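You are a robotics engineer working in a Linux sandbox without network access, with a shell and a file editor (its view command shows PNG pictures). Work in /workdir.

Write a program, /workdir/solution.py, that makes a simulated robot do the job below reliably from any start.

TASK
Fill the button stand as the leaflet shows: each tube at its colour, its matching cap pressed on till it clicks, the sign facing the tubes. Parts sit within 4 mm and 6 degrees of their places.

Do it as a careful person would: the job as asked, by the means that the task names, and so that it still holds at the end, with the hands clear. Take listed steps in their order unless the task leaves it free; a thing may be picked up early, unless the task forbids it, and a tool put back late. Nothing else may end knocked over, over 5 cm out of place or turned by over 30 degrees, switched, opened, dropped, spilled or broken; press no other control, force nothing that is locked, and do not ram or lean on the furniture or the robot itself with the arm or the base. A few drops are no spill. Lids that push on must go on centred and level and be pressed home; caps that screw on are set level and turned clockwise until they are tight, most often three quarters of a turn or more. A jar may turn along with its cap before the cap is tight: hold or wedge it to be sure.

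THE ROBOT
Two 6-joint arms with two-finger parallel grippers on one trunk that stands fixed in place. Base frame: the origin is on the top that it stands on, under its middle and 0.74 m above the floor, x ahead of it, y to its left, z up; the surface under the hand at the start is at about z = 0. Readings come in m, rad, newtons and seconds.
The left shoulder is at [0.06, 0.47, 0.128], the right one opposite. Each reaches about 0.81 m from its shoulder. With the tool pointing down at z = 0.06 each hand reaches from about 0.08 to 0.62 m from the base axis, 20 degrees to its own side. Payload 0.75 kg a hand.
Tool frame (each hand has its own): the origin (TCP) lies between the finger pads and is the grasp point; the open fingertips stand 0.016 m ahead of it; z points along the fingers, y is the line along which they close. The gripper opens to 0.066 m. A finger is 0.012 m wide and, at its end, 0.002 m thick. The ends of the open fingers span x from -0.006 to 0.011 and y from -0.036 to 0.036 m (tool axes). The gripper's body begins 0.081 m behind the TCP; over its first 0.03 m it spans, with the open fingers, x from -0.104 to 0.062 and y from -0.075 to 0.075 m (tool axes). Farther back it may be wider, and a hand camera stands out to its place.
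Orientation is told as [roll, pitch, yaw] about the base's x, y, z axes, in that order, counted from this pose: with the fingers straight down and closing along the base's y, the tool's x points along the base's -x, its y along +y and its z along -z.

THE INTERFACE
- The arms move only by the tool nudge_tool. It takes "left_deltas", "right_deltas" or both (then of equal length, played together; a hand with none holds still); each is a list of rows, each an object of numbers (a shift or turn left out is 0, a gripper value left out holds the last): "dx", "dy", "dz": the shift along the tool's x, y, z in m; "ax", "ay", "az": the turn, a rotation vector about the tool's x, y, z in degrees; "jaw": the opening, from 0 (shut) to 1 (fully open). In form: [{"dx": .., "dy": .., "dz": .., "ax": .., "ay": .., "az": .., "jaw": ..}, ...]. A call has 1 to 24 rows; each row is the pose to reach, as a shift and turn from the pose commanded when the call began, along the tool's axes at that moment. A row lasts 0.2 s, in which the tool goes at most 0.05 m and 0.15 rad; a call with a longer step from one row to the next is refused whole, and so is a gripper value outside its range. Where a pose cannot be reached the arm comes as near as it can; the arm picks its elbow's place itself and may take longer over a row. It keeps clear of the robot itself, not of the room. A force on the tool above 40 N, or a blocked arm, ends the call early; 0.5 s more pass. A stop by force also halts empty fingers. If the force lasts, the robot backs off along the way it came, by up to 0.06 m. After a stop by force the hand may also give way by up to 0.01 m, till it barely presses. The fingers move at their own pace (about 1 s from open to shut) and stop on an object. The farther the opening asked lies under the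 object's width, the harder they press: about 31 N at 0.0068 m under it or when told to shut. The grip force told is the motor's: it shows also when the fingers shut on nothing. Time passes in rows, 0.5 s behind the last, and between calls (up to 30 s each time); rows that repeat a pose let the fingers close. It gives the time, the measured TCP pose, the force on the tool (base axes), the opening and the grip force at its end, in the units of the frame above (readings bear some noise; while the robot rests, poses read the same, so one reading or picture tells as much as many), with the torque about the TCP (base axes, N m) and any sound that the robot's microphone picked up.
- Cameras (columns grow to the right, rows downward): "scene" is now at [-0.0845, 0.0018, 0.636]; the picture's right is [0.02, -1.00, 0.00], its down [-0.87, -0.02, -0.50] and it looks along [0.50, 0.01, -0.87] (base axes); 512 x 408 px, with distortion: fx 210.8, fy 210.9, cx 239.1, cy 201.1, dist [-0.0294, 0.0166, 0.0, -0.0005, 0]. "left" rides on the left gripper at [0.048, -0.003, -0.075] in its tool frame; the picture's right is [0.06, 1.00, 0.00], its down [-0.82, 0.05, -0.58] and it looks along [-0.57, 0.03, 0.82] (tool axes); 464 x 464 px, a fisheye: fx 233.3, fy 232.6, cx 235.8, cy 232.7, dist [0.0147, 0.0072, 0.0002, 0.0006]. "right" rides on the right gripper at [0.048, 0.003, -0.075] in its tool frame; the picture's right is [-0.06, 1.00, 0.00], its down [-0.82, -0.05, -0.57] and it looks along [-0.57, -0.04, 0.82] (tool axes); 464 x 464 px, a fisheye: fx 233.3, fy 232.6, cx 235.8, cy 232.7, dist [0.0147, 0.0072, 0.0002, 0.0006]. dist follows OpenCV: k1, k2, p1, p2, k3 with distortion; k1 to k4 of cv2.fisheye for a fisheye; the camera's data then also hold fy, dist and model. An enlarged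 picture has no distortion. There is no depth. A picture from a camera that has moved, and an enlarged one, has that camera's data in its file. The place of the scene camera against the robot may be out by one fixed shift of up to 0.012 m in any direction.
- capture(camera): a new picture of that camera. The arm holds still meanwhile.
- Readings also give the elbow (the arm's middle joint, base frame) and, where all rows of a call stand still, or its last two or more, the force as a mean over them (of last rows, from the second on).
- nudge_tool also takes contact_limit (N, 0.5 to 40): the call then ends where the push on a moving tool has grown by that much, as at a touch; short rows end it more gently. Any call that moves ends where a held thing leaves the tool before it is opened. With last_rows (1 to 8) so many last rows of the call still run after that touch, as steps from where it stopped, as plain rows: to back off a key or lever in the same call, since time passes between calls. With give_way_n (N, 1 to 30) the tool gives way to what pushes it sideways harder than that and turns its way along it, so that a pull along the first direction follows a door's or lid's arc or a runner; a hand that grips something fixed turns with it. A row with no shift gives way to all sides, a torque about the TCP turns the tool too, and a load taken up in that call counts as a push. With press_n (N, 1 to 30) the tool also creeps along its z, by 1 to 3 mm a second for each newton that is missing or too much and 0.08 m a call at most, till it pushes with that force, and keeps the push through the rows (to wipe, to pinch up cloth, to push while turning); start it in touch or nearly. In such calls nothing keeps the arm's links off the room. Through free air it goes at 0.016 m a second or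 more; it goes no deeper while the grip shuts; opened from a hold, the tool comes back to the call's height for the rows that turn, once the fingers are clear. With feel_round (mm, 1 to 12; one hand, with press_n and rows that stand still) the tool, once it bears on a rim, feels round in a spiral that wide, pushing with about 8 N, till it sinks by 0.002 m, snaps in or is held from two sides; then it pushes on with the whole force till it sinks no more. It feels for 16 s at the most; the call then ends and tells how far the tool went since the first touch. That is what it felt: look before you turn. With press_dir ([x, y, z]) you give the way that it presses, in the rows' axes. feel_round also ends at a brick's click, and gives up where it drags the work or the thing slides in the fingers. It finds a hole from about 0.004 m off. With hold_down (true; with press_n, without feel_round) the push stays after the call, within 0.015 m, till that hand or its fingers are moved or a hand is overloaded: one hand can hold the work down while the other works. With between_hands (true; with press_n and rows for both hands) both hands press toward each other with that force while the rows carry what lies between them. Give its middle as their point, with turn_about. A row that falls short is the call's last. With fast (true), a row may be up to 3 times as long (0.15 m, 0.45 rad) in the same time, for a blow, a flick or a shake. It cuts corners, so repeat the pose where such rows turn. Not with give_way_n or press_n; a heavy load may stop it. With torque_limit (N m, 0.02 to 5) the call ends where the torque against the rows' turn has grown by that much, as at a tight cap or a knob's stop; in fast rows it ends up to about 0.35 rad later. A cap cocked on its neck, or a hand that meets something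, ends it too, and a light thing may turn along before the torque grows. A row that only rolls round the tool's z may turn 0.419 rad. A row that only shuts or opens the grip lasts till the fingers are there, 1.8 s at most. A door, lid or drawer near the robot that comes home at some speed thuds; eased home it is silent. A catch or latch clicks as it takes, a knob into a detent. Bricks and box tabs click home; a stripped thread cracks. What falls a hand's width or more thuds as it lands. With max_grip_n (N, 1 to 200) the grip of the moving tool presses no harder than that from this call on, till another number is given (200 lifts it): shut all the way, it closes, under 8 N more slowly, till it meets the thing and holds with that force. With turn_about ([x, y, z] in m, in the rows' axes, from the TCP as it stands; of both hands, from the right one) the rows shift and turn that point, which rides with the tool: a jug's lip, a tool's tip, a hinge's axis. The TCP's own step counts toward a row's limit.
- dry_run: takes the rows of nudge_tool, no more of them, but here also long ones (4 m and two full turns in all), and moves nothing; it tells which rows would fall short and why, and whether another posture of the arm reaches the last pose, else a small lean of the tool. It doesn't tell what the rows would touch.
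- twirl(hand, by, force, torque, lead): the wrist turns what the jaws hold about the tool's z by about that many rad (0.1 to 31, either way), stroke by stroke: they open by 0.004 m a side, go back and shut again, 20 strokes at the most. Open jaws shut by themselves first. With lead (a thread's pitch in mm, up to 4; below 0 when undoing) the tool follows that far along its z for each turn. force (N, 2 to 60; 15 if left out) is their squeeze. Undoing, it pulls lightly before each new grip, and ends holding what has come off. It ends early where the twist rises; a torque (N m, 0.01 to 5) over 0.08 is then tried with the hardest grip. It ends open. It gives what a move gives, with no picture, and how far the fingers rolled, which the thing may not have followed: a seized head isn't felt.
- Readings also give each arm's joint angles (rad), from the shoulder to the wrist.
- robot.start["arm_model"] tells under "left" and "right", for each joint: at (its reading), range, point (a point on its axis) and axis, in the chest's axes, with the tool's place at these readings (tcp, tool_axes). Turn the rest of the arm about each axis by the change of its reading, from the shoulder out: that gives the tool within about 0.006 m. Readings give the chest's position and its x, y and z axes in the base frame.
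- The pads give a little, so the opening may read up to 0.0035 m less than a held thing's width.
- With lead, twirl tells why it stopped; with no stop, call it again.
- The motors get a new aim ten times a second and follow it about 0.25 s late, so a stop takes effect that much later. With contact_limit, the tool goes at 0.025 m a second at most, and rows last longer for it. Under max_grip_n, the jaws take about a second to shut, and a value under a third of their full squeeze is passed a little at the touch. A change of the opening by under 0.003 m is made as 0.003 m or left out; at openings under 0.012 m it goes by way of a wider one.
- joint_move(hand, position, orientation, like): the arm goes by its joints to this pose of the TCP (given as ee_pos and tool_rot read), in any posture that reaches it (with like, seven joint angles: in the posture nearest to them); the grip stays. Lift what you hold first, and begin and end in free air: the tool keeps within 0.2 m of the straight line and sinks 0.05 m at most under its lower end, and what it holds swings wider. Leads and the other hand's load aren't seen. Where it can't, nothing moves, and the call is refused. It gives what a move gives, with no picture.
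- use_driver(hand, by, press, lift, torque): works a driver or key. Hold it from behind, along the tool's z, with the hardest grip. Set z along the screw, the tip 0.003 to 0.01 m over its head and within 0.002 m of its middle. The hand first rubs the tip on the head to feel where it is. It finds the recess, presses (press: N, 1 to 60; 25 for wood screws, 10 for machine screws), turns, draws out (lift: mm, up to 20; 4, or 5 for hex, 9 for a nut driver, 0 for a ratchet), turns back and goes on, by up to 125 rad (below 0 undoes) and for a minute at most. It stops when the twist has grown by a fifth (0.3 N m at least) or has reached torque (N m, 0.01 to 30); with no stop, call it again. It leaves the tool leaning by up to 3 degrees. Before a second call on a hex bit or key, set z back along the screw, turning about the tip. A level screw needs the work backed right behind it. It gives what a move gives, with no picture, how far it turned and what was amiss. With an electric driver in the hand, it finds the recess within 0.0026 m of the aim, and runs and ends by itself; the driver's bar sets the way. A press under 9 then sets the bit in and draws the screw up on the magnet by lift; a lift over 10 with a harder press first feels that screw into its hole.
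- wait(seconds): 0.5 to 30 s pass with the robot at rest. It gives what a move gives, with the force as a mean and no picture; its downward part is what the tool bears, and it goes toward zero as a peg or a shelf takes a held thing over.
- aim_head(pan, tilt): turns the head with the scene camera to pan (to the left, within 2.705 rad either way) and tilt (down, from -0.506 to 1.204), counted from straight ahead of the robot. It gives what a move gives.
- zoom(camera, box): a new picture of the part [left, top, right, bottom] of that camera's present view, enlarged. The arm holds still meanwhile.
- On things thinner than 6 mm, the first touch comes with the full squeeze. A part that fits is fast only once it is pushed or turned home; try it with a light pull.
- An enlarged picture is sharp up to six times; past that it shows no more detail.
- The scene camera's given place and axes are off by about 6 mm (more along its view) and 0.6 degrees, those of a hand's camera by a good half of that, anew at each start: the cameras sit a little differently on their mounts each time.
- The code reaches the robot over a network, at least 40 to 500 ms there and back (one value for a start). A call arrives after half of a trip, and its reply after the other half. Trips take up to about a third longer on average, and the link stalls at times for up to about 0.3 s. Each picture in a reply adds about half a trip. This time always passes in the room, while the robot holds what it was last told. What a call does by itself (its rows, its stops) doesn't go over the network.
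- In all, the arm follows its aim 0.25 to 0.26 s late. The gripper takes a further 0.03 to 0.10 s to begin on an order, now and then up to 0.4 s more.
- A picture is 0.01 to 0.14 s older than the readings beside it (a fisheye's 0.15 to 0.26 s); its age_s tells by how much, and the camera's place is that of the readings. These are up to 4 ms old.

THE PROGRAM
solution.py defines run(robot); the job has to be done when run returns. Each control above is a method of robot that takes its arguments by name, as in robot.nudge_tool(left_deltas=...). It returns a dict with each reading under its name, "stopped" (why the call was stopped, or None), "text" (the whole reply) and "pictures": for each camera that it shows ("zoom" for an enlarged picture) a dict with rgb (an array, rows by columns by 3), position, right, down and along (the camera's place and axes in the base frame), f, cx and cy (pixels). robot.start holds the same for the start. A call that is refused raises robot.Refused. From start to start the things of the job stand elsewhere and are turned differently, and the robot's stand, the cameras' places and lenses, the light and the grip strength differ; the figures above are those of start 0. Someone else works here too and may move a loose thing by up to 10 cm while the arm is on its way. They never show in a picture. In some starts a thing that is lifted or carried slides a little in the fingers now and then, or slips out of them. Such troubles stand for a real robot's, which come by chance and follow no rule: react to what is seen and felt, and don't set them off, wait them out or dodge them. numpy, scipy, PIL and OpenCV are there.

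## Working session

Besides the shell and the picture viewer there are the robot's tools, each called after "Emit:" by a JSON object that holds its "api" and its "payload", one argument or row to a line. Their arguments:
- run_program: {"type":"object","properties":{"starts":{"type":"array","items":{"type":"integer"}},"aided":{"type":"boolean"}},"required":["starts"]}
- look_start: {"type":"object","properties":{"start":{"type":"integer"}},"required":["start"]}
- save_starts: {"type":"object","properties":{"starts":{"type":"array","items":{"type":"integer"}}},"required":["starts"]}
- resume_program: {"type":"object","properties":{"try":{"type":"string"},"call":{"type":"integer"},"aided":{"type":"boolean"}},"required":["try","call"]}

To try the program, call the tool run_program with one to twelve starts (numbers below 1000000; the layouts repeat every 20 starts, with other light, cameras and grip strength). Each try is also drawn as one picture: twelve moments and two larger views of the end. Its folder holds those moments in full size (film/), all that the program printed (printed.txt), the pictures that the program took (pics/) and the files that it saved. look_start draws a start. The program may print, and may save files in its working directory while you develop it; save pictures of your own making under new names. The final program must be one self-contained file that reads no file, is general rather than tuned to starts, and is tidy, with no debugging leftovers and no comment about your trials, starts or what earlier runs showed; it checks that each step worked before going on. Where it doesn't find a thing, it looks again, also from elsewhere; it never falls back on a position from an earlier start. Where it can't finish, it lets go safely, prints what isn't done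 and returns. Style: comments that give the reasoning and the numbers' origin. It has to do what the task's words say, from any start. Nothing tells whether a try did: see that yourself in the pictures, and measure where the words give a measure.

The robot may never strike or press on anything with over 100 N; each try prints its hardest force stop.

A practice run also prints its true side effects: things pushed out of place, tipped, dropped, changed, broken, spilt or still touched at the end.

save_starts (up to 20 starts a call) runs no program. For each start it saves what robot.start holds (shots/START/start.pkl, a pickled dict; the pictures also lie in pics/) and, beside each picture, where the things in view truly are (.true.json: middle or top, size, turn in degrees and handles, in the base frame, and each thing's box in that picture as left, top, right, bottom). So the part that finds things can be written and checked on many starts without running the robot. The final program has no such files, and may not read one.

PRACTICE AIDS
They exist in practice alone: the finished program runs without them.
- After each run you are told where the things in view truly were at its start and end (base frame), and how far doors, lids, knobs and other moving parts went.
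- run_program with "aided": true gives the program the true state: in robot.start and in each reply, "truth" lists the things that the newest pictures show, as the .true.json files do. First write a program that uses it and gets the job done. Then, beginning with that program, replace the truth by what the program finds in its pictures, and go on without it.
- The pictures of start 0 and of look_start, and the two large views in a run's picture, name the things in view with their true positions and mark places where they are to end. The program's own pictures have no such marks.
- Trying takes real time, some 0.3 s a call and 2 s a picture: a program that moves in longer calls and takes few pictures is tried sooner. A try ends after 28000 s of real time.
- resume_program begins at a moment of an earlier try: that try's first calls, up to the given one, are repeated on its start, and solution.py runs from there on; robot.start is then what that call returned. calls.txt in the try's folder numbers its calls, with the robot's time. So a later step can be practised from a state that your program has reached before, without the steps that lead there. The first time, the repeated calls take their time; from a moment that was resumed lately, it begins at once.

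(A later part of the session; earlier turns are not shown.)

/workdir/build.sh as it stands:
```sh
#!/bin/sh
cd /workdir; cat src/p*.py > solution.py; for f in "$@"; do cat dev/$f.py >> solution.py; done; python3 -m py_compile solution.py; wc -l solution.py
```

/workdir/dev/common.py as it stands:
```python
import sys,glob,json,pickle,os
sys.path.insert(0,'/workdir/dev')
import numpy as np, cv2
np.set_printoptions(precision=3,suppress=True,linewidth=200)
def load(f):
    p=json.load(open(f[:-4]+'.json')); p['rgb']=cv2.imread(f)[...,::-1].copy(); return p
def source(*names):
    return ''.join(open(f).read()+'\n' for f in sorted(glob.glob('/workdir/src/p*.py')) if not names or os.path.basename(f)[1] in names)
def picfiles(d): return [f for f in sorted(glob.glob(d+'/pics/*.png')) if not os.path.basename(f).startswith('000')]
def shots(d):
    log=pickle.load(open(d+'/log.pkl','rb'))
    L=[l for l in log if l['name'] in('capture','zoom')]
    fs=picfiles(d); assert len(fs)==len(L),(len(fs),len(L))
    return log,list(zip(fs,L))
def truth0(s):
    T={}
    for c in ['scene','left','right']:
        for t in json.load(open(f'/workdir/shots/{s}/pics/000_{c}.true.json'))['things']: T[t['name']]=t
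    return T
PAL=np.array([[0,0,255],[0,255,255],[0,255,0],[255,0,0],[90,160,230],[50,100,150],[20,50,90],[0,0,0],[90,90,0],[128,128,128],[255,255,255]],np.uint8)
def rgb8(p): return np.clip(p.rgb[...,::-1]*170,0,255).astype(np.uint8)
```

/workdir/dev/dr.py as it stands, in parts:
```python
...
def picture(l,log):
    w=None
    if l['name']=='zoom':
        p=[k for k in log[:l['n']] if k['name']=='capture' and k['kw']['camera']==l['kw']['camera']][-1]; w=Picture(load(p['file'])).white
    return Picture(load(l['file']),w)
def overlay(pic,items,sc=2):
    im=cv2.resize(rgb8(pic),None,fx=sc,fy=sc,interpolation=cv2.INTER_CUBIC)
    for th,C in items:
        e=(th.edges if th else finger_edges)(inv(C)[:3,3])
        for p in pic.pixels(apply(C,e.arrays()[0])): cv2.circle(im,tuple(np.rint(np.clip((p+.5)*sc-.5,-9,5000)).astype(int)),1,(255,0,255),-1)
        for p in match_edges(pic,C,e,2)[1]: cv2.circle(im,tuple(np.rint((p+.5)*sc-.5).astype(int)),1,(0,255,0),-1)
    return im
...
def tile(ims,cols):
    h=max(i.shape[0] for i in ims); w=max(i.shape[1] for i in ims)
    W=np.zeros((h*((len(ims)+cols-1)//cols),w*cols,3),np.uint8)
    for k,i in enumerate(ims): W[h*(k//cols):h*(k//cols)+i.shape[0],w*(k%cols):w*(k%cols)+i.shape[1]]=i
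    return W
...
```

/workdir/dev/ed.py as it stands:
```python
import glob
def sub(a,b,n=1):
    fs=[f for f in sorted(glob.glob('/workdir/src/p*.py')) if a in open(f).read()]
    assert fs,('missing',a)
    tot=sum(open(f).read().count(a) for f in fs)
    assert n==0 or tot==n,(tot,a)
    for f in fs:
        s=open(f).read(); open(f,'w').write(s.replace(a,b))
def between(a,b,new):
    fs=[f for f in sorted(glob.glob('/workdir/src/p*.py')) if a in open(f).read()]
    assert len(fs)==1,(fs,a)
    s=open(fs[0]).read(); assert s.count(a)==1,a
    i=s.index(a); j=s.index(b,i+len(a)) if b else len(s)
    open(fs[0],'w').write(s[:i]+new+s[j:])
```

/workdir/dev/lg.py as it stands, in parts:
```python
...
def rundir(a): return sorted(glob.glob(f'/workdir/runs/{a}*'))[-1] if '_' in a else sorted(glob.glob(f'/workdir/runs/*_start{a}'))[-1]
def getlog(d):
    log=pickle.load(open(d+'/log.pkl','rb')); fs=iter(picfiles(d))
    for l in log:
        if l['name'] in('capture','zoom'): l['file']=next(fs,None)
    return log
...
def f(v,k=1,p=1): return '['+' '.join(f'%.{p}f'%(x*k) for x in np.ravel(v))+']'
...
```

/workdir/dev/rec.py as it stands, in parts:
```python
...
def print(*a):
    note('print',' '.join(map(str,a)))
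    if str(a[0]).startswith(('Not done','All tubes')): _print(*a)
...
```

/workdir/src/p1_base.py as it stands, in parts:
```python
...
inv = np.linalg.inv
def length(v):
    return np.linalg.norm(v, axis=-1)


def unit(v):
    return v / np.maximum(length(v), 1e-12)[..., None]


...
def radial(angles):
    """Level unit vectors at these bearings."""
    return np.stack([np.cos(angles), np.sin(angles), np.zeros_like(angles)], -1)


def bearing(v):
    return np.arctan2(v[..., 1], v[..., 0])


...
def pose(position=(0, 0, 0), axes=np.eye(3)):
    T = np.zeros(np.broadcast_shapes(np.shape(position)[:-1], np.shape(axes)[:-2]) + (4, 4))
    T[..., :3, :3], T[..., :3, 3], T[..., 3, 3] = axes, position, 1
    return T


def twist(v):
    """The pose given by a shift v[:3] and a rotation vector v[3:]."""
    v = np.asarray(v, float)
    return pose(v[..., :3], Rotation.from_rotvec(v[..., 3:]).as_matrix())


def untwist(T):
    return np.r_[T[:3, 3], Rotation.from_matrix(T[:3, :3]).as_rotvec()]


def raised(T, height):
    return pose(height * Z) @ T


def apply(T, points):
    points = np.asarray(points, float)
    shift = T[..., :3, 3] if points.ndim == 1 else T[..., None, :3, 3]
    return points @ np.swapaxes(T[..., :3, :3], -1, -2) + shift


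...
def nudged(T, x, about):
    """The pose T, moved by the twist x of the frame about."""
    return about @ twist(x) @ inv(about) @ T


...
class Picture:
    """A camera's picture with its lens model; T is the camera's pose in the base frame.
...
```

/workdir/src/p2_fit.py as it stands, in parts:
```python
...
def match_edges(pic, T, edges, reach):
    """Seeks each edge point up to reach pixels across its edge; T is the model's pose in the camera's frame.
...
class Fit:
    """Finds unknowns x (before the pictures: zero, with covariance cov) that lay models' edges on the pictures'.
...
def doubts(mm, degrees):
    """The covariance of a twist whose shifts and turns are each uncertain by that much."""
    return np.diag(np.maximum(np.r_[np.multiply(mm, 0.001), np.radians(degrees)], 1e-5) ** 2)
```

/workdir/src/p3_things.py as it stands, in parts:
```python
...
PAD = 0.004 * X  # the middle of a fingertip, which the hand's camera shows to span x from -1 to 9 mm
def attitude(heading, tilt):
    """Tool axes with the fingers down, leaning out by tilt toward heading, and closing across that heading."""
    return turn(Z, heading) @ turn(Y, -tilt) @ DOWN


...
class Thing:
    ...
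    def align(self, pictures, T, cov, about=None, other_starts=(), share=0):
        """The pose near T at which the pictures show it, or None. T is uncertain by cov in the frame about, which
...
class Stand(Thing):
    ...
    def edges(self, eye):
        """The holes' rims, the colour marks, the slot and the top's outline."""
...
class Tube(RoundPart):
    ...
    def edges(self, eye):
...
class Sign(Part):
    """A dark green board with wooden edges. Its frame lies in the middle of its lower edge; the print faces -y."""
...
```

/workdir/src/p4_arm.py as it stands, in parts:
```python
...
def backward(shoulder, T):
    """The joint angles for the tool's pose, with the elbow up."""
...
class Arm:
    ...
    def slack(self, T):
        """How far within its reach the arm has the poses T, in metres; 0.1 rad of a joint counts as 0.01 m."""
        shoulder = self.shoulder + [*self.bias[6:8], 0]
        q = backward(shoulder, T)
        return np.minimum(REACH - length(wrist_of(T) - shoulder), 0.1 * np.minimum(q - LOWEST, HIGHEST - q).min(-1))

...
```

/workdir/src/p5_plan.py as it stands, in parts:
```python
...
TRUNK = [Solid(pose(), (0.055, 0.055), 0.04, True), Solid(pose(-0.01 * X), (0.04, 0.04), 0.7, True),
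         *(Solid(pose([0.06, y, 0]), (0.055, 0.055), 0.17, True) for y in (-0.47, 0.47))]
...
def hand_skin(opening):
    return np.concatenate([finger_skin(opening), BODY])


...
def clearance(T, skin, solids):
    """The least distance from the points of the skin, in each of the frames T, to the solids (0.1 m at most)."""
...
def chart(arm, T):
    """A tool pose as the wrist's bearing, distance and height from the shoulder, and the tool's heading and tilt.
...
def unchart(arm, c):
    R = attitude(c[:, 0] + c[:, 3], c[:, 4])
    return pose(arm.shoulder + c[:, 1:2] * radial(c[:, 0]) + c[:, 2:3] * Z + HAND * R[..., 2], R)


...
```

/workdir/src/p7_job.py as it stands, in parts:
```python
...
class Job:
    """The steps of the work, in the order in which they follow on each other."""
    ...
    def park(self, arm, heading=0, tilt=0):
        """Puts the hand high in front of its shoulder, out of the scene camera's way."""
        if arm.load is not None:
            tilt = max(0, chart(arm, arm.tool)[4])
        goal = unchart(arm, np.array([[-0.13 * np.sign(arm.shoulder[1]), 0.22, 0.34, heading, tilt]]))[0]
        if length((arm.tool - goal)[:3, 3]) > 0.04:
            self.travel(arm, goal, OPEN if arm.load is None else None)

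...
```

```bash
cd /workdir/dev; python3 lg.py 036_start152 268-312 'blue cap' | grep -v 'survey' | sed -e 's/| stand[^|]*//g' | cut -c1-190; python3 lg.py 036_start212 376-384 | grep -v 'settle' | cut -c1-600; python3 dr.py 036_start212 375,376,383,384 0.9 0 plain
```

```text
269 approach>travel nudg r n13 p[182.5 -365.8 67.0] F[-0.7 0.7 0.2] o60.0 <blucap [167 -356 10] t0>
270 grasp capt r | blue cap [-1.0 2.0 -0.4][0.3 0.1 -0.0] 106/1.00 <blucap [167 -356 10] t0>
271 grasp>settle nudg r n9 p[175.7 -362.1 64.8] F[0.0 1.4 3.3] o59.8 <blucap [167 -356 10] t0>
272 grasp>settle nudg r n8 p[176.0 -363.5 66.8] F[-0.6 1.4 2.0] o59.8 <blucap [167 -356 10] t0>
273 grasp capt r | blue cap [-1.0 2.1 -0.3][0.3 -0.0 -0.0] 106/1.00 <blucap [167 -356 10] t0>
274 grasp>lower nudg r n12 p[176.0 -363.6 66.7] F[0.3 2.7 2.6] o59.8 contact=6 <blucap [167 -356 10] t0>
275 grasp capt r | blue cap [0.1 0.0 0.1][0.3 -0.0 -0.0] 106/1.00 <blucap [167 -356 10] t0>
276 grasp nudg r n8 p[173.5 -368.6 100.9] F[-1.4 -0.1 -1.7] o60.0 <blucap [167 -356 10] t0>
277 grasp nudg r n2 p[175.9 -364.8 106.3] F[0.3 -1.1 -0.9] o60.0 || blue cap: it isn't between the fingers <blucap [167 -356 10] t0>
284 approach>travel nudg r n12 p[183.3 -364.0 64.8] F[0.5 0.3 1.7] o60.0 <blucap [167 -356 10] t0>
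285 grasp capt r | blue cap [-1.3 0.3 0.1][0.1 0.3 -0.0] 105/0.99 <blucap [167 -356 10] t0>
286 grasp>settle nudg r n9 p[176.7 -362.0 59.4] F[-0.2 0.3 0.6] o60.0 <blucap [167 -356 10] t0>
287 grasp>settle nudg r n9 p[178.3 -362.2 59.9] F[0.8 -0.2 1.3] o60.0 <blucap [167 -356 10] t0>
288 grasp capt r | blue cap [-0.7 0.3 -0.0][0.0 0.3 -0.0] 106/1.00 <blucap [167 -356 10] t0>
289 grasp>lower nudg r n11 p[178.7 -362.4 43.9] F[-0.3 0.2 0.7] o60.0 contact=6 <blucap [167 -356 10] t0>
290 grasp>lower nudg r n7 p[178.3 -362.8 43.5] F[0.2 0.6 0.9] o60.0 contact=6 <blucap [167 -356 10] t0>
291 grasp capt r | blue cap [-0.1 -0.0 0.2][0.2 0.4 -0.0] 105/0.99 <blucap [167 -356 10] t0>
292 grasp nudg r n8 p[175.0 -366.6 77.7] F[-0.2 0.1 -2.2] o60.0 <blucap [167 -356 10] t0>
293 grasp nudg r n1 p[178.8 -362.9 83.7] F[0.2 -1.3 -2.4] o60.0 || blue cap: it isn't between the fingers <blucap [167 -356 10] t0>
300 approach>travel nudg r n12 p[182.4 -362.4 63.9] F[1.0 -0.7 0.6] o60.0 <blucap [167 -356 10] t0>
301 grasp capt r | blue cap [-1.3 -0.2 -0.5][-0.1 0.1 -0.0] 102/0.96 <blucap [167 -356 10] t0>
302 grasp>settle nudg r n9 p[176.5 -360.0 60.1] F[0.6 0.4 1.5] o60.0 <blucap [167 -356 10] t0>
303 grasp>settle nudg r n9 p[176.5 -361.0 58.9] F[-0.1 0.7 1.6] o60.0 <blucap [167 -356 10] t0>
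304 grasp capt r | blue cap [-0.6 -0.2 -0.1][-0.2 0.2 -0.0] 100/0.94 <blucap [167 -356 10] t0>
305 grasp>lower nudg r n10 p[176.5 -360.9 19.8] F[0.9 0.1 1.2] o60.0 contact=6 <blucap [167 -356 10] t0>
306 grasp capt r | blue cap [-0.0 0.1 0.8][-0.3 0.3 -0.0] 101/0.95 <blucap [167 -356 10] t0>
307 grasp>jaws nudg r n1 p[176.5 -361.0 19.5] F[-0.5 -1.3 7.0] o35.7 <blucap [167 -356 10] t0>
308  nudg r n8 p[172.2 -365.1 53.8] F[0.4 0.1 -1.8] o35.7 <blucap [163 -360 44] t1>
309  nudg r n2 p[176.8 -361.3 60.2] F[1.3 -0.6 -1.5] o35.7 <blucap [167 -356 50] t0>
310 deliver>travel nudg r n16 p[426.7 -169.8 177.7] F[-1.9 -2.1 -1.6] o35.7 <blucap [416 -164 169] t1>
311 deliver>put_cap>sight capt r | blue cap [0.0 -0.1 -0.8][-0.0 0.7 0.0] 94/0.89 | blue cap [0.0 -0.1 -0.8][-0.0 0.8 0.0] 94/0.89 | blue tube [1.5 -0.4 0.4][-2.4 -1.0 -0.0] 58/0.36 | blue t
312 deliver>put_cap>hover>settle nudg r n13 p[433.7 -169.4 138.4] F[0.6 -0.4 0.5] o35.7 <blucap [424 -164 130] t2>
377 _sign>enter_corner>hover>sight capt r | stand [-0.0 -0.1 0.2][-0.1 -0.1 -0.0] 60/0.48 | stand [-0.0 -0.1 0.2][-0.1 -0.1 -0.0] 60/0.48
378 sight>outside_views>scene_view zoom s | sign [-0.1 1.7 -0.0][-0.2 -0.0 -0.6] 163/0.31 | sign [-0.1 1.7 -0.0][-0.2 -0.0 -0.6] 161/0.30 | sign [-0.5 2.6 1.8][-1.4 -9.6 0.4] 46/0.10 | sign [-0.1 1.8 -0.1][-0.1 -0.0 -0.7] 166/0.31 | sign [-0.2 1.8 -0.1][-0.1 0.0 -0.7] 166/0.31 | sign [-0.1 1.8 -0.1][-0.1 0.0 -0.7] 165/0.31 | sign [-0.5 1.9 -0.0][0.1 0.6 -0.8] 120/0.23 | sign [-1.7 3.1 -0.9][1.0 3.3 -0.5] 68/0.13 | sign [-0.1 1.7 -0.0][-0.2 -0.0 -0.6] 163/0.31 | sign [-0.1 1.7 -0.0][-0.2 -0.0 -0.6] 161/0.30 | sign [0.3 2.0 2.1][-1.3 -13.6 -0.5] 21/0.04 | sign [-0.1 1.7 -0.0][-0.2 -0.0 -0.6] 163
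379 rner>hover>sight>outside_views zoom l | sign [-0.1 1.7 -0.0][-0.2 -0.0 -0.6] 163/0.31 | sign [-0.1 1.7 -0.0][-0.2 -0.0 -0.6] 161/0.30 | sign [-0.5 2.6 1.8][-1.4 -9.6 0.4] 46/0.10 | sign [-0.1 1.8 -0.1][-0.1 -0.0 -0.7] 166/0.31 | sign [-0.2 1.8 -0.1][-0.1 0.0 -0.7] 166/0.31 | sign [-0.1 1.8 -0.1][-0.1 0.0 -0.7] 165/0.31 | sign [-0.5 1.9 -0.0][0.1 0.6 -0.8] 120/0.23 | sign [-1.7 3.1 -0.9][1.0 3.3 -0.5] 68/0.13 | sign [-0.1 1.7 -0.0][-0.2 -0.0 -0.6] 163/0.31 | sign [-0.1 1.7 -0.0][-0.2 -0.0 -0.6] 161/0.30 | sign [0.3 2.0 2.1][-1.3 -13.6 -0.5] 21/0.04 | sign [-0.1 1.7 -0.0][-0.2 -0.0 -0.6] 163
380 deliver>put_sign>enter_corner nudg r n24 p[473.8 -103.4 189.7] F[-0.5 -0.4 -0.7] o2.9
381 deliver>put_sign>enter_corner nudg r n8 p[471.5 -105.4 181.0] F[0.0 0.0 -2.1] o2.9
382 er>put_sign>enter_corner>sight capt r | stand [-0.3 0.2 -0.1][-0.0 -0.1 0.0] 55/0.44 | stand [-0.3 0.2 -0.1][-0.0 -0.1 0.0] 55/0.44
383 sight>outside_views>scene_view zoom s | sign [1.5 1.1 1.3][-0.6 -0.3 -0.5] 147/0.31 | sign [1.7 0.7 1.2][-0.8 -0.5 -0.4] 133/0.28 | sign [0.2 2.6 1.2][-0.9 -14.0 -0.1] 25/0.06 | sign [0.2 2.3 1.0][-0.9 -7.9 -0.0] 50/0.11 | sign [1.3 1.4 0.4][-0.1 -0.8 -0.8] 128/0.27 | sign [0.5 1.6 -0.1][0.1 -0.0 -0.9] 134/0.28 | sign [1.2 1.5 1.1][0.1 0.0 -0.9] 152/0.32 | sign [-0.2 1.3 -0.2][0.9 4.2 -1.5] 58/0.13 | sign [1.7 0.7 1.3][-0.8 -0.4 -0.4] 124/0.26 | sign [1.6 0.8 1.2][-0.8 -0.5 -0.4] 124/0.26 | sign [0.4 2.2 1.5][-1.1 -14.5 -0.3] 25/0.06 | sign [0.5 2.3 1.3][-1.0 -8.3 0.0] 51/0.12 | sign [1.4 
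384 ter_corner>sight>outside_views zoom l | sign [1.5 1.1 1.3][-0.6 -0.3 -0.5] 147/0.31 | sign [1.7 0.7 1.2][-0.8 -0.5 -0.4] 133/0.28 | sign [0.2 2.6 1.2][-0.9 -14.0 -0.1] 25/0.06 | sign [0.2 2.3 1.0][-0.9 -7.9 -0.0] 50/0.11 | sign [1.3 1.4 0.4][-0.1 -0.8 -0.8] 128/0.27 | sign [0.5 1.6 -0.1][0.1 -0.0 -0.9] 134/0.28 | sign [1.2 1.5 1.1][0.1 0.0 -0.9] 152/0.32 | sign [-0.2 1.3 -0.2][0.9 4.2 -1.5] 58/0.13 | sign [1.7 0.7 1.3][-0.8 -0.4 -0.4] 124/0.26 | sign [1.6 0.8 1.2][-0.8 -0.5 -0.4] 124/0.26 | sign [0.4 2.2 1.5][-1.1 -14.5 -0.3] 25/0.06 | sign [0.5 2.3 1.3][-1.0 -8.3 0.0] 51/0.12 | sign [1.4 Traceback (most recent call last):
  File "/workdir/dev/dr.py", line 30, in <module>
    ims=[draw(log[int(n)-1],log,sc,len(sys.argv)>5) for n in sys.argv[2].split(',')]
         ~~~~^^^^^^^^^^^^^^^^^^^^^^^^^^^^^^^^^^^^^^
  File "/workdir/dev/dr.py", line 20, in draw
    im=overlay(picture(l,log),[] if plain else [(thing_of(n[1]['thing']),n[1]['C']) for n in l['notes'] if n[0]=='fit'],sc)
               ~~~~~~~^^^^^^^
  File "/workdir/dev/dr.py", line 11, in picture
    return Picture(load(l['file']),w)
                        ~^^^^^^^^
KeyError: 'file'
```

View /workdir/view/a.png

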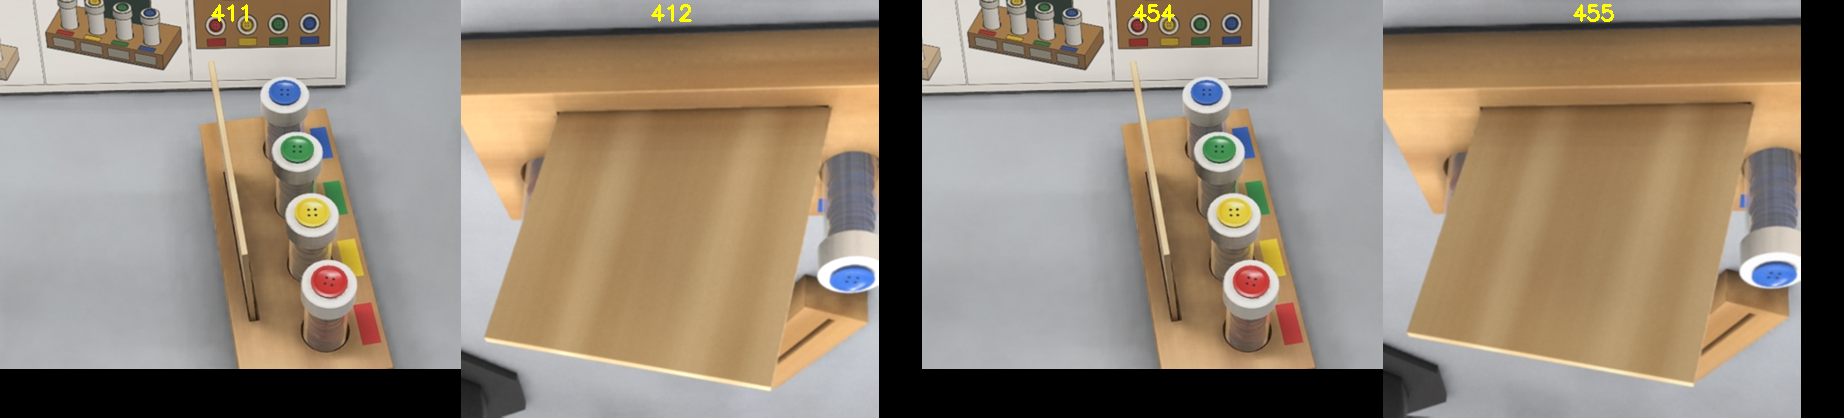

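```bash
cd /workdir/dev; python3 - <<'E'
import sys; sys.argv=['x']
from lg import *
log=getlog(rundir('036_start152'))
for n in (274,289,305):
    l=log[n-1]; print(n,[x for x in l['text'].split('\n') if not x.startswith(('left_','right_','clock','chest','head'))]); T=l['arms']['right']['tool']
    print(np.round(l['state']['right_joint angles'],2), 'heading',np.degrees(bearing(T[:3,1])-np.pi/2).round(), 'z',T[:3,2].round(2))
    T=raised(T,0.02-T[2,3]); print(' gap',clearance(T[None],hand_skin(.06),TRUNK))
E
python3 dr.py 036_start212 378,379,383,384 0.9 0 plain
```

```text
274 ["right hand out of reach, approached as far as the arm can: row 2 (row 2: the arm would meet the robot's body; short by 0.006 m and 0.0 rad)", "right joints allow a turn about the tool's z of: [0.698, -0.524]"]
[ 1.08 -0.48  0.    2.61 -0.22  1.08  2.22] heading -60.0 z [ 0.1  -0.16 -0.98]
 gap [0.023]
289 ["right hand out of reach, approached as far as the arm can: row 6 (row 6: the arm would meet the robot's body; short by 0.006 m and 0.0 rad)", "right joints allow a turn about the tool's z of: [0.0, -1.222]"]
[ 0.91 -0.52  0.    2.71 -0.09  0.86  0.68] heading 15.0 z [ 0.06  0.02 -1.  ]
 gap [0.019]
305 ["right joints allow a turn about the tool's z of: [0.524, -0.349]"]
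[ 0.86 -0.45  0.    2.77 -0.03  0.72 -0.19] heading 60.0 z [ 0.04  0.06 -1.  ]
 gap [0.029]
```

View /workdir/view/a.png

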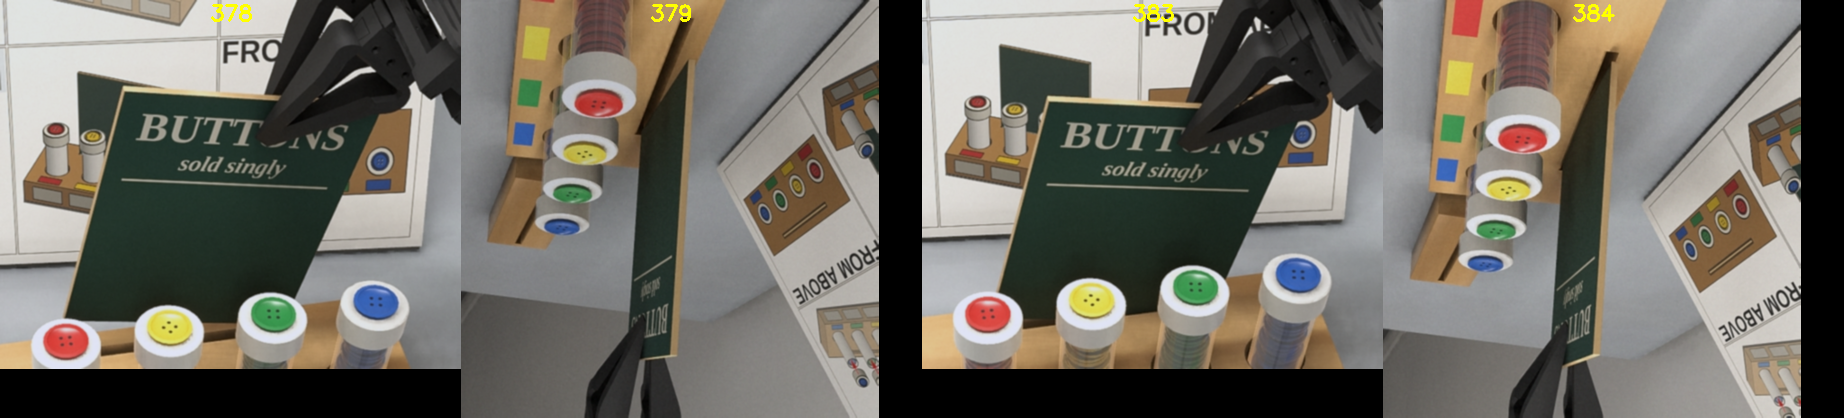

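```bash
cd /workdir/dev; cat > c1.py <<'E'
import sys; a=sys.argv[1:]; sys.argv=['x']
from dr import *
log=getlog(rundir(a[0])); ims=[]; sign=Sign()
for n in map(int,a[1].split(',')):
    l=log[n-1]; pic=picture(l,log); fits=[x[1] for x in l['notes'] if x[0]=='fit']; b=max(fits,key=lambda f:f['hits'])
    C=b['C']; pic.T=b['cam']; eye=inv(C)[:3,3]; e=sign.edges(eye); x,y,z=match_edges(pic,C,e,1.5)[0].T
    print(n,b['hits'],'face',unit(eye-sign.pivot)[1].round(2),'top',np.isclose(z,.16).sum(),'sides',np.isclose(abs(x),.07).sum())
    im=overlay(pic,[(sign,C)],1.5); lab=cv2.resize(np.array([[0,0,255],[0,255,255],[0,255,0],[255,0,0],[120,190,255],[60,120,180],[30,60,100],[0,0,0],[60,110,0],[160,160,160]],np.uint8)[pic.labels],None,fx=1.5,fy=1.5,interpolation=0)
    ims+=[im,lab] if len(a)>2 else [im]
cv2.imwrite('/workdir/view/a.png',tile(ims,2))
E
python3 c1.py 036_start212 383 lab
```

```text
383 153 face -0.69 top 2 sides 59
```

View /workdir/view/a.png

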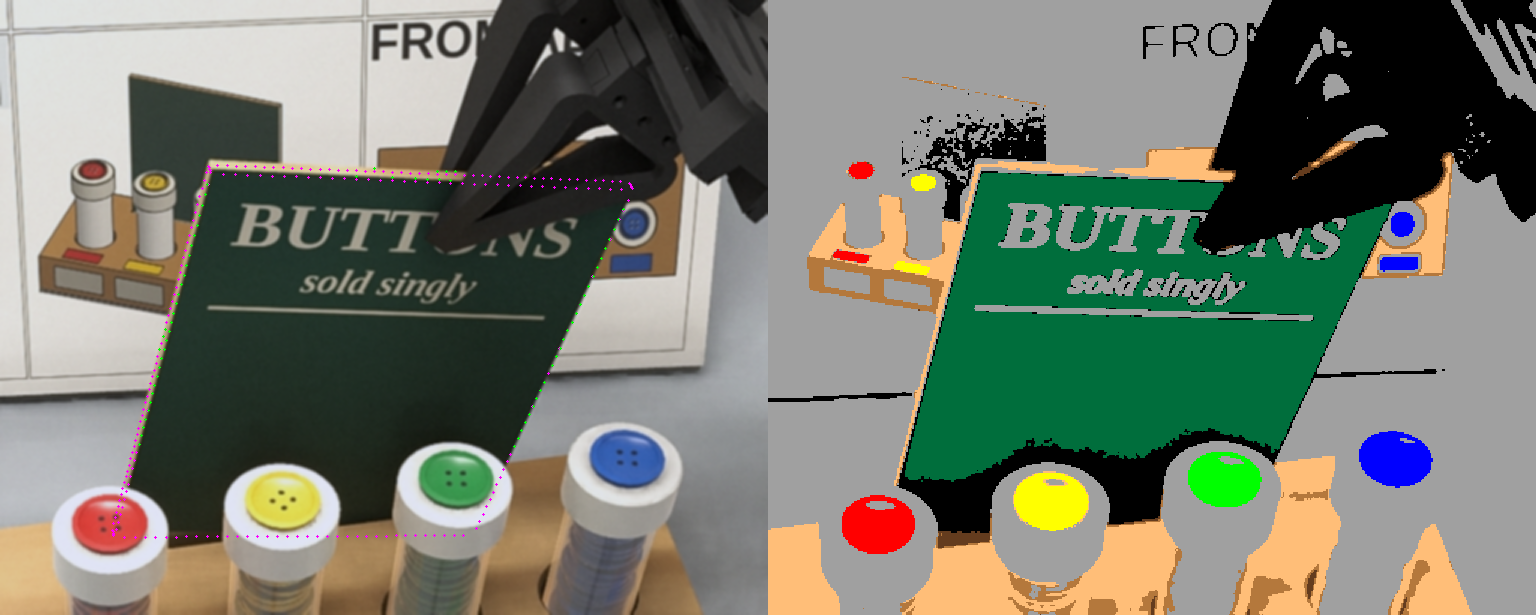

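```bash
cd /workdir/dev; cat sb0.py; cat sb1.py; cat lg.py | head -30; ls -la *.pkl
```

```text
from dr import *
out=[]
for d in sorted(glob.glob('/workdir/runs/02[3457]_*')+glob.glob('/workdir/runs/03[1-9]_*')):
    log=getlog(d); tr={}
    for l in log:
        tr.update({t['name']:t for t in l['truth'] or []})
        if l['name']=='zoom' and l['kw']['camera']=='scene' and 'outside_views' in l['where']:
            ls=[l,log[l['n']]]; tr.update({t['name']:t for t in ls[1]['truth'] or []})
            fs=[[x[1] for x in k['notes'] if x[0]=='fit' and x[1]['thing']=='sign'] for k in ls]
            if not fs[0]: continue
            i=int(np.argmax([b['hits'] for b in fs[0]]))
            st=tr['button stand']; S=pose(st['centre'][:2]+[.04],turn(Z,np.radians(st['yaw']))); t=tr['buttons sign']
            c=apply(l['stand']@inv(S),t['centre'])
            A=[a for a in l['arms'].values() if a['load']]
            out.append(dict(run=d[-12:].replace('_start',':'),n=l['n'],files=[k['file'] for k in ls],whites=[F[i]['white'] for F in fs],cams=[F[i]['cam'] for F in fs],T=fs[0][i]['T'],T0=fs[0][0]['cam']@fs[0][0]['C0'],c=c,tilt=t['tilt'],tool=A[0]['tool'] if A else None,stand=l['stand']))
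pickle.dump(out,open('signs.pkl','wb'))
e=np.array([o['T'][:3,:3].T@(apply(o['T'],.08*Z)-o['c']) for o in out])*1e3
print(len(out),np.percentile(e,[2,10,50,90,98],axis=0).round(1).T)
from dr import *
from multiprocessing import Pool
import time
L=[o for o in pickle.load(open('signs.pkl','rb')) if o['tool'] is not None]
L=[o for k,o in enumerate(L) if k%3==0 or o['run'] in('025:125','031:138','027:131')]
def see(pics,T,tool):
    s=Sign(); pivots=np.outer(np.radians(s.PIVOTS),np.eye(6)[4])
    return s.surest(pics,[s.align(pics,T,doubts([2.5*l,1.5,3*l],np.multiply(s.SWAY,[1,l,1])),tool@pose(PAD),pivots) for l in (1,3)])
def one(o):
    pics=[Picture(load(f),w) for f,w in zip(o['files'],o['whites'])]
    for p,c in zip(pics,o['cams']): p.T=c
    G=o['T'].copy(); G=pose(G[:3,:3]@(G[:3,:3].T@(o['c']-apply(G,.08*Z))*[1,0,1]))@G
    rng=np.random.default_rng(o['n']); r=[]
    for k in range(2):
        T=o['T0'] if k==0 else nudged(G,rng.normal(0,1,6)*[.006,.0007,.008,0,.08,0],o['tool']@pose(PAD))
        t=time.time(); S=see(pics,T,o['tool']); t=time.time()-t
        r.append([np.nan]*4+[t] if S is None else [*(S[:3,:3].T@(apply(S,.08*Z)-o['c'])*1e3),np.degrees(np.arccos(S[2,2]))-o['tilt'],t])
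    return r
R=np.array(Pool(2).map(one,L,4))
for k in range(2):
    r=R[:,k]; e=np.maximum(abs(r[:,[0,2]]).max(1),abs(r[:,3])*1.4)
    print(len(r),'none',np.isnan(e).sum(),'>3',(e>3).sum(),'>5',(e>5).sum(),'med',np.nanmedian(abs(r[:,:4]),0).round(1),'t',r[:,4].mean().round(1),[(o['run'][-3:],o['n'],x[[0,2,3]].round().tolist()) for o,x,q in zip(L,r,e) if q>3][:9])
from common import *
exec(source('1','2','3','4','5','6'))
def rundir(a): return sorted(glob.glob(f'/workdir/runs/{a}*'))[-1] if '_' in a else sorted(glob.glob(f'/workdir/runs/*_start{a}'))[-1]
def getlog(d):
    log=pickle.load(open(d+'/log.pkl','rb')); fs=iter(picfiles(d))
    for l in log:
        if l['name'] in('capture','zoom'): l['file']=next(fs,None)
    return log
def tname(n): return 'buttons sign' if n=='sign' else 'button stand' if n=='stand' else n.replace(' ',' button ')
def f(v,k=1,p=1): return '['+' '.join(f'%.{p}f'%(x*k) for x in np.ravel(v))+']'
def line(l,track=None):
    kw=l['kw']; h=next((k[:-7] for k in kw if k.endswith('_deltas')),kw.get('camera'))
    o=f"{l['n']} {l['where'][-30:]} {l['name'][:4]} {str(h)[0]}"
    if l['name']=='nudge_tool':
        a=l['arms'][h]; s=l['state']
        o+=f" n{kw[h+'_deltas'][0]} p{f(a['tool'][:3,3],1e3)} F{f(s[h+'_contact_force'])} o{s[h+'_opening']*1e3:.1f}"+''.join(f' {k[:7]}={v}' for k,v in kw.items() if 'deltas' not in k and k!='press_dir')
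        if l['stopped']: o+=' STOP '+l['stopped'][:18]+'..'+l['stopped'].split(':',1)[-1][:25]
        o+=''.join(' '+x for x in l['text'].split('\n') if x.startswith('heard'))
    for n in l['notes']:
        if n[0]=='fit': d=n[1]; o+=f" | {d['thing']} {f(d['x'][:3],1e3)}{f(d['x'][3:],57.3)} {d['hits']}/{d['share']:.2f}"
        else: o+=' || '+str(n[1])
    for t in l['truth'] or []:
        if track and t['name'] in map(tname,track): o+=f" <{t['name'][:3]+t['name'][-3:]} {f(t['centre'],1e3,0)} t{t['tilt']}>"
    return o
if __name__=='__main__':
    log=getlog(rundir(sys.argv[1]))
    for r in sys.argv[2].split(','):
        a,b=map(int,r.split('-'))
        for l in log[a-1:b]: print(line(l,sys.argv[3:]))
-rw-r--r-- 1 agent agent 1165742 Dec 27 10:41 c3.pkl
-rw-r--r-- 1 agent agent  106707 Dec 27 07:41 cal.pkl
-rw-r--r-- 1 agent agent 1097795 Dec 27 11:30 caps.pkl
-rw-r--r-- 1 agent agent   81379 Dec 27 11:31 cb1.pkl
-rw-r--r-- 1 agent agent  273953 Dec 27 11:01 s1.pkl
-rw-r--r-- 1 agent agent  126722 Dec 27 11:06 s2.pkl
-rw-r--r-- 1 agent agent  267195 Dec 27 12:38 signs.pkl
-rw-r--r-- 1 agent agent   25542 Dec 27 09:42 t9.pkl
```

```bash
cd /workdir/dev; python3 sb0.py; cat > sb2.py <<'E'
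from dr import *
from multiprocessing import Pool
L=[o for o in pickle.load(open('signs.pkl','rb')) if o['tool'] is not None]
L=[o for k,o in enumerate(L) if k%3==0 or o['run'] in('025:125','032:138','027:131','036:212','036:152')]
s=Sign(); pivots=np.outer(np.radians(s.PIVOTS),np.eye(6)[4])
def cert(pics,T,mode):
    best=0
    for pic in pics:
        eye=apply(inv(T),pic.T[:3,3]); C=inv(pic.T)@T
        if abs(unit(eye-s.pivot)[1])>.3:
            if mode==0: m=match_edges(pic,C,s.edges(eye),1.5)
            elif mode==1: m=match_edges(pic,C,s.edges(eye),4)
            else: m=Fit([(pic,s.edges,lambda x:C@twist(x))],doubts([1,0,1],[0,0,0]),np.zeros(6),(4 if mode==2 else 6,2.5,1.5)).matches[0]
            x,_,z=m[0].T; best=max(best,min(np.isclose(z,.16).sum()/12,np.isclose(abs(x),.07).sum()/20))
    return best
def one(o):
    pics=[Picture(load(f),w) for f,w in zip(o['files'],o['whites'])]
    for p,c in zip(pics,o['cams']): p.T=c
    G=o['T'].copy(); G=pose(G[:3,:3]@(G[:3,:3].T@(o['c']-apply(G,.08*Z))*[1,0,1]))@G
    rng=np.random.default_rng(o['n']); r=[]
    for k in range(2):
        T=o['T0'] if k==0 else nudged(G,rng.normal(0,1,6)*[.006,.0007,.008,0,.08,0],o['tool']@pose(PAD))
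        Ss=[s.align(pics,T,doubts([2.5*l,1.5,3*l],np.multiply(s.SWAY,[1,l,1])),o['tool']@pose(PAD),pivots) for l in (1,3)]
        r.append([[np.nan]*4+[0]*4 if S is None else [*(S[:3,:3].T@(apply(S,.08*Z)-o['c'])*1e3),np.degrees(np.arccos(S[2,2]))-o['tilt'],*[cert(pics,S,m) for m in range(4)]] for S in Ss])
    return r
R=np.array(Pool(2).map(one,L,4)); pickle.dump((L,R),open('sb2.pkl','wb'))
for m in range(4):
  for k in range(2):
    c=R[:,k,:,4+m]; r=R[np.arange(len(R)),k,c.argmax(1),:4].copy(); r[c.max(1)<1]=np.nan
    e=np.maximum(abs(r[:,[0,2]]).max(1),abs(r[:,3])*1.4)
    print(m,k,len(r),'none',np.isnan(e).sum(),'>3',(e>3).sum(),'>5',(e>5).sum(),'med',np.nanmedian(abs(r),0).round(1),[(o['run'][-3:],o['n'],x[[0,2,3]].round().tolist()) for o,x,q in zip(L,r,e) if q>5][:4])
E
time OMP_NUM_THREADS=1 python3 sb2.py
```

```text
0 0 101 none 5 >3 6 >5 0 med [0.7 0.6 0.9 0.3] []
0 1 101 none 4 >3 6 >5 1 med [0.7 0.7 0.8 0.3] [('131', 348, [14.0, -1.0, -1.0])]
1 0 101 none 3 >3 8 >5 2 med [0.7 0.6 0.9 0.3] [('125', 357, [-3.0, -25.0, -1.0]), ('125', 363, [-2.0, -23.0, -1.0])]
1 1 101 none 3 >3 7 >5 2 med [0.7 0.7 0.8 0.3] [('127', 430, [-0.0, -28.0, 0.0]), ('131', 348, [11.0, -0.0, -1.0])]
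2 0 101 none 5 >3 6 >5 0 med [0.7 0.6 0.9 0.3] []
2 1 101 none 4 >3 6 >5 1 med [0.7 0.7 0.8 0.3] [('131', 348, [11.0, -0.0, -1.0])]
3 0 101 none 5 >3 6 >5 0 med [0.7 0.6 0.9 0.3] []
3 1 101 none 3 >3 7 >5 2 med [0.7 0.7 0.8 0.3] [('127', 430, [-0.0, -28.0, 0.0]), ('131', 348, [11.0, -0.0, -1.0])]Traceback (most recent call last):
  File "/workdir/dev/sb0.py", line 4, in <module>
    log=getlog(d); tr={}
  File "/workdir/dev/lg.py", line 5, in getlog
    log=pickle.load(open(d+'/log.pkl','rb')); fs=iter(picfiles(d))
                    ~~~~^^^^^^^^^^^^^^^^^^^
FileNotFoundError: [Errno 2] No such file or directory: '/workdir/runs/034_start200/log.pkl'

real	2m44.952s
user	4m57.563s
sys	0m0.962s
```

```bash
cd /workdir/dev; sed -i 's|^    log=getlog(d); tr={}|    if not os.path.exists(d+"/log.pkl"): continue\n    log=getlog(d); tr={}|' sb0.py; python3 sb0.py; sed -i "s|^L=\[o for k,o in enumerate(L) if k%3==0.*|L=[o for k,o in enumerate(L) if o['run'][:3]=='036' or (o['run'][:3]=='033' and k%2==0)]|" sb2.py; OMP_NUM_THREADS=1 python3 sb2.py; python3 - <<'E'
import pickle,numpy as np
L,R=pickle.load(open('sb2.pkl','rb'))
for o,r in zip(L,R):
    if r[0,:,4].max()<1.2: print(o['run'],o['n'],r[0].round(1).tolist())
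E
```

```text
399 [[  -2.5   -1.4    0.1    1.9  174.1]
 [-170.    -1.7    0.1    2.     4.1]
 [ -14.1   -0.9    0.6    1.7    3.1]]
0 0 54 none 1 >3 2 >5 0 med [0.5 0.6 0.8 0.3] []
0 1 54 none 1 >3 4 >5 0 med [0.5 0.7 0.8 0.3] []
1 0 54 none 0 >3 2 >5 0 med [0.5 0.6 0.7 0.3] []
1 1 54 none 0 >3 5 >5 1 med [0.5 0.6 0.8 0.3] [('145', 330, [-12.0, -15.0, -10.0])]
2 0 54 none 0 >3 2 >5 0 med [0.5 0.6 0.7 0.3] []
2 1 54 none 1 >3 4 >5 0 med [0.5 0.7 0.8 0.3] []
3 0 54 none 0 >3 2 >5 0 med [0.5 0.6 0.7 0.3] []
3 1 54 none 1 >3 4 >5 0 med [0.5 0.7 0.8 0.3] []
036:212 383 [[-1.0, -1.1, -0.6, -0.2, 0.1, 3.0, 3.0, 3.0], [-1.0, -1.0, -0.5, -0.2, 0.2, 3.0, 3.1, 3.1]]
```

```bash
cd /workdir/dev; python3 - <<'E'
from ed import *
between('''        """Seen edge on, a tipped board looks like a level one.''','''    def face_merit''','''        """Seen edge on, a tipped board looks like a level one. So one picture of its face has to show its top and
        its sides, by more points than the grain of wood matches by chance.

        The cameras disagree by a millimetre or two, so the board may shift that much for each of them.
        """
        best = 0
        for pic in pictures:
            if abs(unit(apply(inv(T), pic.T[:3, 3]) - self.pivot)[1]) > 0.3:
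                view = pic, self.edges, lambda x, seen=inv(pic.T) @ T: seen @ twist(x)
                x, _, z = Fit([view], doubts([1, 0, 1], [0, 0, 0]), np.zeros(6), (4, 2.5, 1.5)).matches[0][0].T
                top, sides = np.isclose(z, self.HEIGHT).sum(), np.isclose(abs(x), self.HALF).sum()
                best = max(best, min(top / 12, sides / 20))
        return best

''')
E
cat > probe.py <<'E'

import pickle
def run(robot):
    job=Job(robot); arm=job.arms[1]
    for a in job.arms: job.park(a)
    rng=np.random.default_rng(0); out=[]
    while len(out)<700:
        if rng.random()<.7: p=arm.shoulder*[1,1,0]+rng.uniform(.09,.24)*radial(rng.uniform(-.3,1.9)+0*np.array(0.))
        else: p=rng.uniform(.06,.2)*radial(np.array(rng.uniform(-1.7,.3)))
        T=pose(p+rng.choice([.02,.075])*Z,attitude(rng.uniform(-np.pi,np.pi),np.radians(rng.choice([4,11,18,24,29]))))
        gap=clearance(T[None],hand_skin(.06),TRUNK)[0]
        if arm.slack(T[None])[0]<0 or not -.01<gap<.07: continue
        mid=unchart(arm,chart(arm,T)[None]*[1,0,0,1,1]+[0,.25,.3,0,0])[0]
        rows=[dict(zip(("dx","dy","dz","ax","ay","az"),(untwist(inv(arm.reading)@K)*np.repeat([1,180/np.pi],3)).tolist())) for K in (mid,raised(T,.08),T)]
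        try: r=robot.dry_run(right_deltas=rows)['text']
        except robot.Refused as e: r='REFUSED '+str(e)
        out.append((T,gap,r))
    pickle.dump((arm.shoulder,out),open('probe.pkl','wb'))
E
cd ..; ./build.sh probe
```

```text
2037 solution.py
```

Emit:
{"api": "run_program", "payload": {
  "starts": [152],
  "aided": true
}}

```text
start 152: the program ran to its end; ended at 91 s after 702 calls; force stops 0; side effects: none; picture: runs/037_start152/film.png
truly, at the start (base frame, m): button stand middle [0.417, -0.079, 0.02], turned -80.0 degrees; red button tube middle [0.25, 0.268, 0.045], turned -164.0 degrees; yellow button tube middle [0.315, 0.251, 0.045], turned 75.0 degrees; green button tube middle [0.237, 0.051, 0.045], turned 110.0 degrees; blue button tube middle [0.22, 0.185, 0.045], turned 124.0 degrees; buttons sign middle [0.443, -0.347, 0.085], turned -88.0 degrees; red button cap middle [0.349, -0.293, 0.01], turned -135.0 degrees; yellow button cap middle [0.213, -0.208, 0.01], turned 41.0 degrees; green button cap middle [0.314, -0.37, 0.01], turned 32.0 degrees; blue button cap middle [0.167, -0.356, 0.01], turned -75.0 degrees; sign holder middle [0.443, -0.347, 0.015], turned -88.0 degrees; leaflet middle [0.655, -0.023, 0.133], turned -87.0 degrees
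truly, at the end (base frame, m): button stand middle [0.417, -0.079, 0.02], turned -80.0 degrees; red button tube middle [0.25, 0.268, 0.045], turned -164.0 degrees; yellow button tube middle [0.315, 0.251, 0.045], turned 75.0 degrees; green button tube middle [0.237, 0.051, 0.045], turned 110.0 degrees; blue button tube middle [0.22, 0.185, 0.045], turned 124.0 degrees; buttons sign middle [0.443, -0.347, 0.085], turned -88.0 degrees; red button cap middle [0.349, -0.293, 0.01], turned -135.0 degrees; yellow button cap middle [0.213, -0.208, 0.01], turned 41.0 degrees; green button cap middle [0.314, -0.37, 0.01], turned 32.0 degrees; blue button cap middle [0.167, -0.356, 0.01], turned -75.0 degrees; orange sieve middle [0.26, 0.458, 0.012], turned -65.0 degrees; purple sieve middle [0.385, 0.458, 0.012], turned 35.0 degrees; catch pan middle [0.26, 0.588, 0.012], turned -90.0 degrees; green sieve middle [0.385, 0.588, 0.012], turned -15.0 degrees; sign holder middle [0.443, -0.347, 0.015], turned -88.0 degrees; bead funnel middle [0.495, 0.61, 0.035], turned -90.0 degrees
```

```bash
cd /workdir; ./build.sh rec >/dev/null; cd dev; cat > pr.py <<'E'
import sys; sys.argv=['x']
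from lg import *
import re,collections
sh,out=pickle.load(open('/workdir/runs/037_start152/probe.pkl','rb'))
T=np.array([o[0] for o in out]); gap=np.array([o[1] for o in out]); txt=[o[2] for o in out]
near=length(T[:,:2,3]-sh[:2])<.25
E
python3 - <<'E'
exec(open('pr.py').read())
c=collections.Counter(re.sub(r'-?\d+\.\d+','#',t)[:210] for t in txt)
for k,v in c.most_common(6): print(v,repr(k))
E
```

```text
442 'every row is in reach'
84 "right hand would fall short: row 3 (row 3: the arm would meet the robot's body; short by # m and # rad; no clear posture reaches the last pose from here)"
78 "right hand would fall short: row 3 (row 3: the arm would meet the robot's body; short by # m and # rad; no clear posture reaches the last pose from here; it does with the tool turned by [#, #, #] rad about the "
67 'right hand would fall short: row 1, 2, 3 (row 1: joint 6 at its end (1 is at the shoulder); short by # m and # rad; another posture of the arm reaches the last pose)'
16 "right hand would fall short: row 2, 3 (row 2: the arm would meet the robot's body; short by # m and # rad; no clear posture reaches the last pose from here)"
7 'right hand would fall short: row 1, 2, 3 (row 1: joint 6 at its end (1 is at the shoulder); short by # m and # rad; no clear posture reaches the last pose from here)'
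```

```bash
cd /workdir/dev; cat >> pr.py <<'E'
bad=np.array(["meet the robot's body" in t for t in txt]); ok=np.array([t.startswith('every') for t in txt])
E
python3 - <<'E'
exec(open('pr.py').read())
for name,m in (('shoulder',near),('mast',~near)):
  for z in (.02,.075):
    k=m&(abs(T[:,2,3]-z)<.01)
    print(name,z,[f"{int(a*1e3)}:{(k&bad&(gap>=a)&(gap<a+.01)).sum()}/{(k&(bad|ok)&(gap>=a)&(gap<a+.01)).sum()}" for a in np.arange(-.01,.07,.01)])
q=backward(sh,T)
k=near&bad&(gap>.03)
for t,g,j in list(zip(T[k],gap[k],q[k]))[:14]: print(f(t[:3,3]-sh*[1,1,0],1e3,0),f(g,1e3,0),f(j,1,2))
print('max elbow ok',q[ok,2].max())
E
```

```text
shoulder 0.02 ['-10:32/34', '0:24/28', '10:17/27', '19:9/23', '30:8/21', '40:2/27', '49:3/28', '60:0/17']
shoulder 0.075 ['-10:41/55', '0:18/28', '10:18/34', '19:6/29', '30:0/18', '40:0/37', '49:0/35', '60:0/25']
mast 0.02 ['-10:0/6', '0:0/4', '10:0/11', '19:0/11', '30:0/12', '40:0/11', '49:0/7', '60:0/6']
mast 0.075 ['-10:0/11', '0:0/14', '10:0/11', '19:0/10', '30:0/14', '40:0/13', '49:0/7', '60:0/6']
[161 124 20] [52] [1.15 -0.19 2.69 -0.73 0.81 2.16]
[135 108 20] [38] [0.75 -0.31 2.67 -0.09 0.81 1.95]
[163 -45 20] [39] [0.27 -0.18 2.67 -0.56 0.96 2.42]
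[124 107 20] [34] [1.07 -0.28 2.69 -0.38 0.89 2.21]
[161 97 20] [32] [0.21 -0.32 2.72 0.47 0.73 -1.72]
[193 -44 20] [31] [0.18 -0.29 2.74 -0.66 0.71 1.85]
[-7 186 20] [53] [2.12 -0.16 2.65 -0.62 0.92 2.34]
[-6 176 20] [36] [1.82 -0.33 2.70 -0.28 0.77 1.65]
[159 69 20] [40] [0.01 -0.16 2.61 0.42 0.97 -2.44]
[30 179 20] [46] [1.75 -0.27 2.68 -0.44 0.82 1.99]
[152 70 20] [38] [0.51 -0.34 2.70 -0.10 0.80 1.76]
[11 169 20] [37] [1.59 -0.35 2.70 -0.10 0.78 1.55]
[137 135 20] [52] [0.26 -0.18 2.68 0.67 0.88 -2.26]
max elbow ok 2.897771043948869
```

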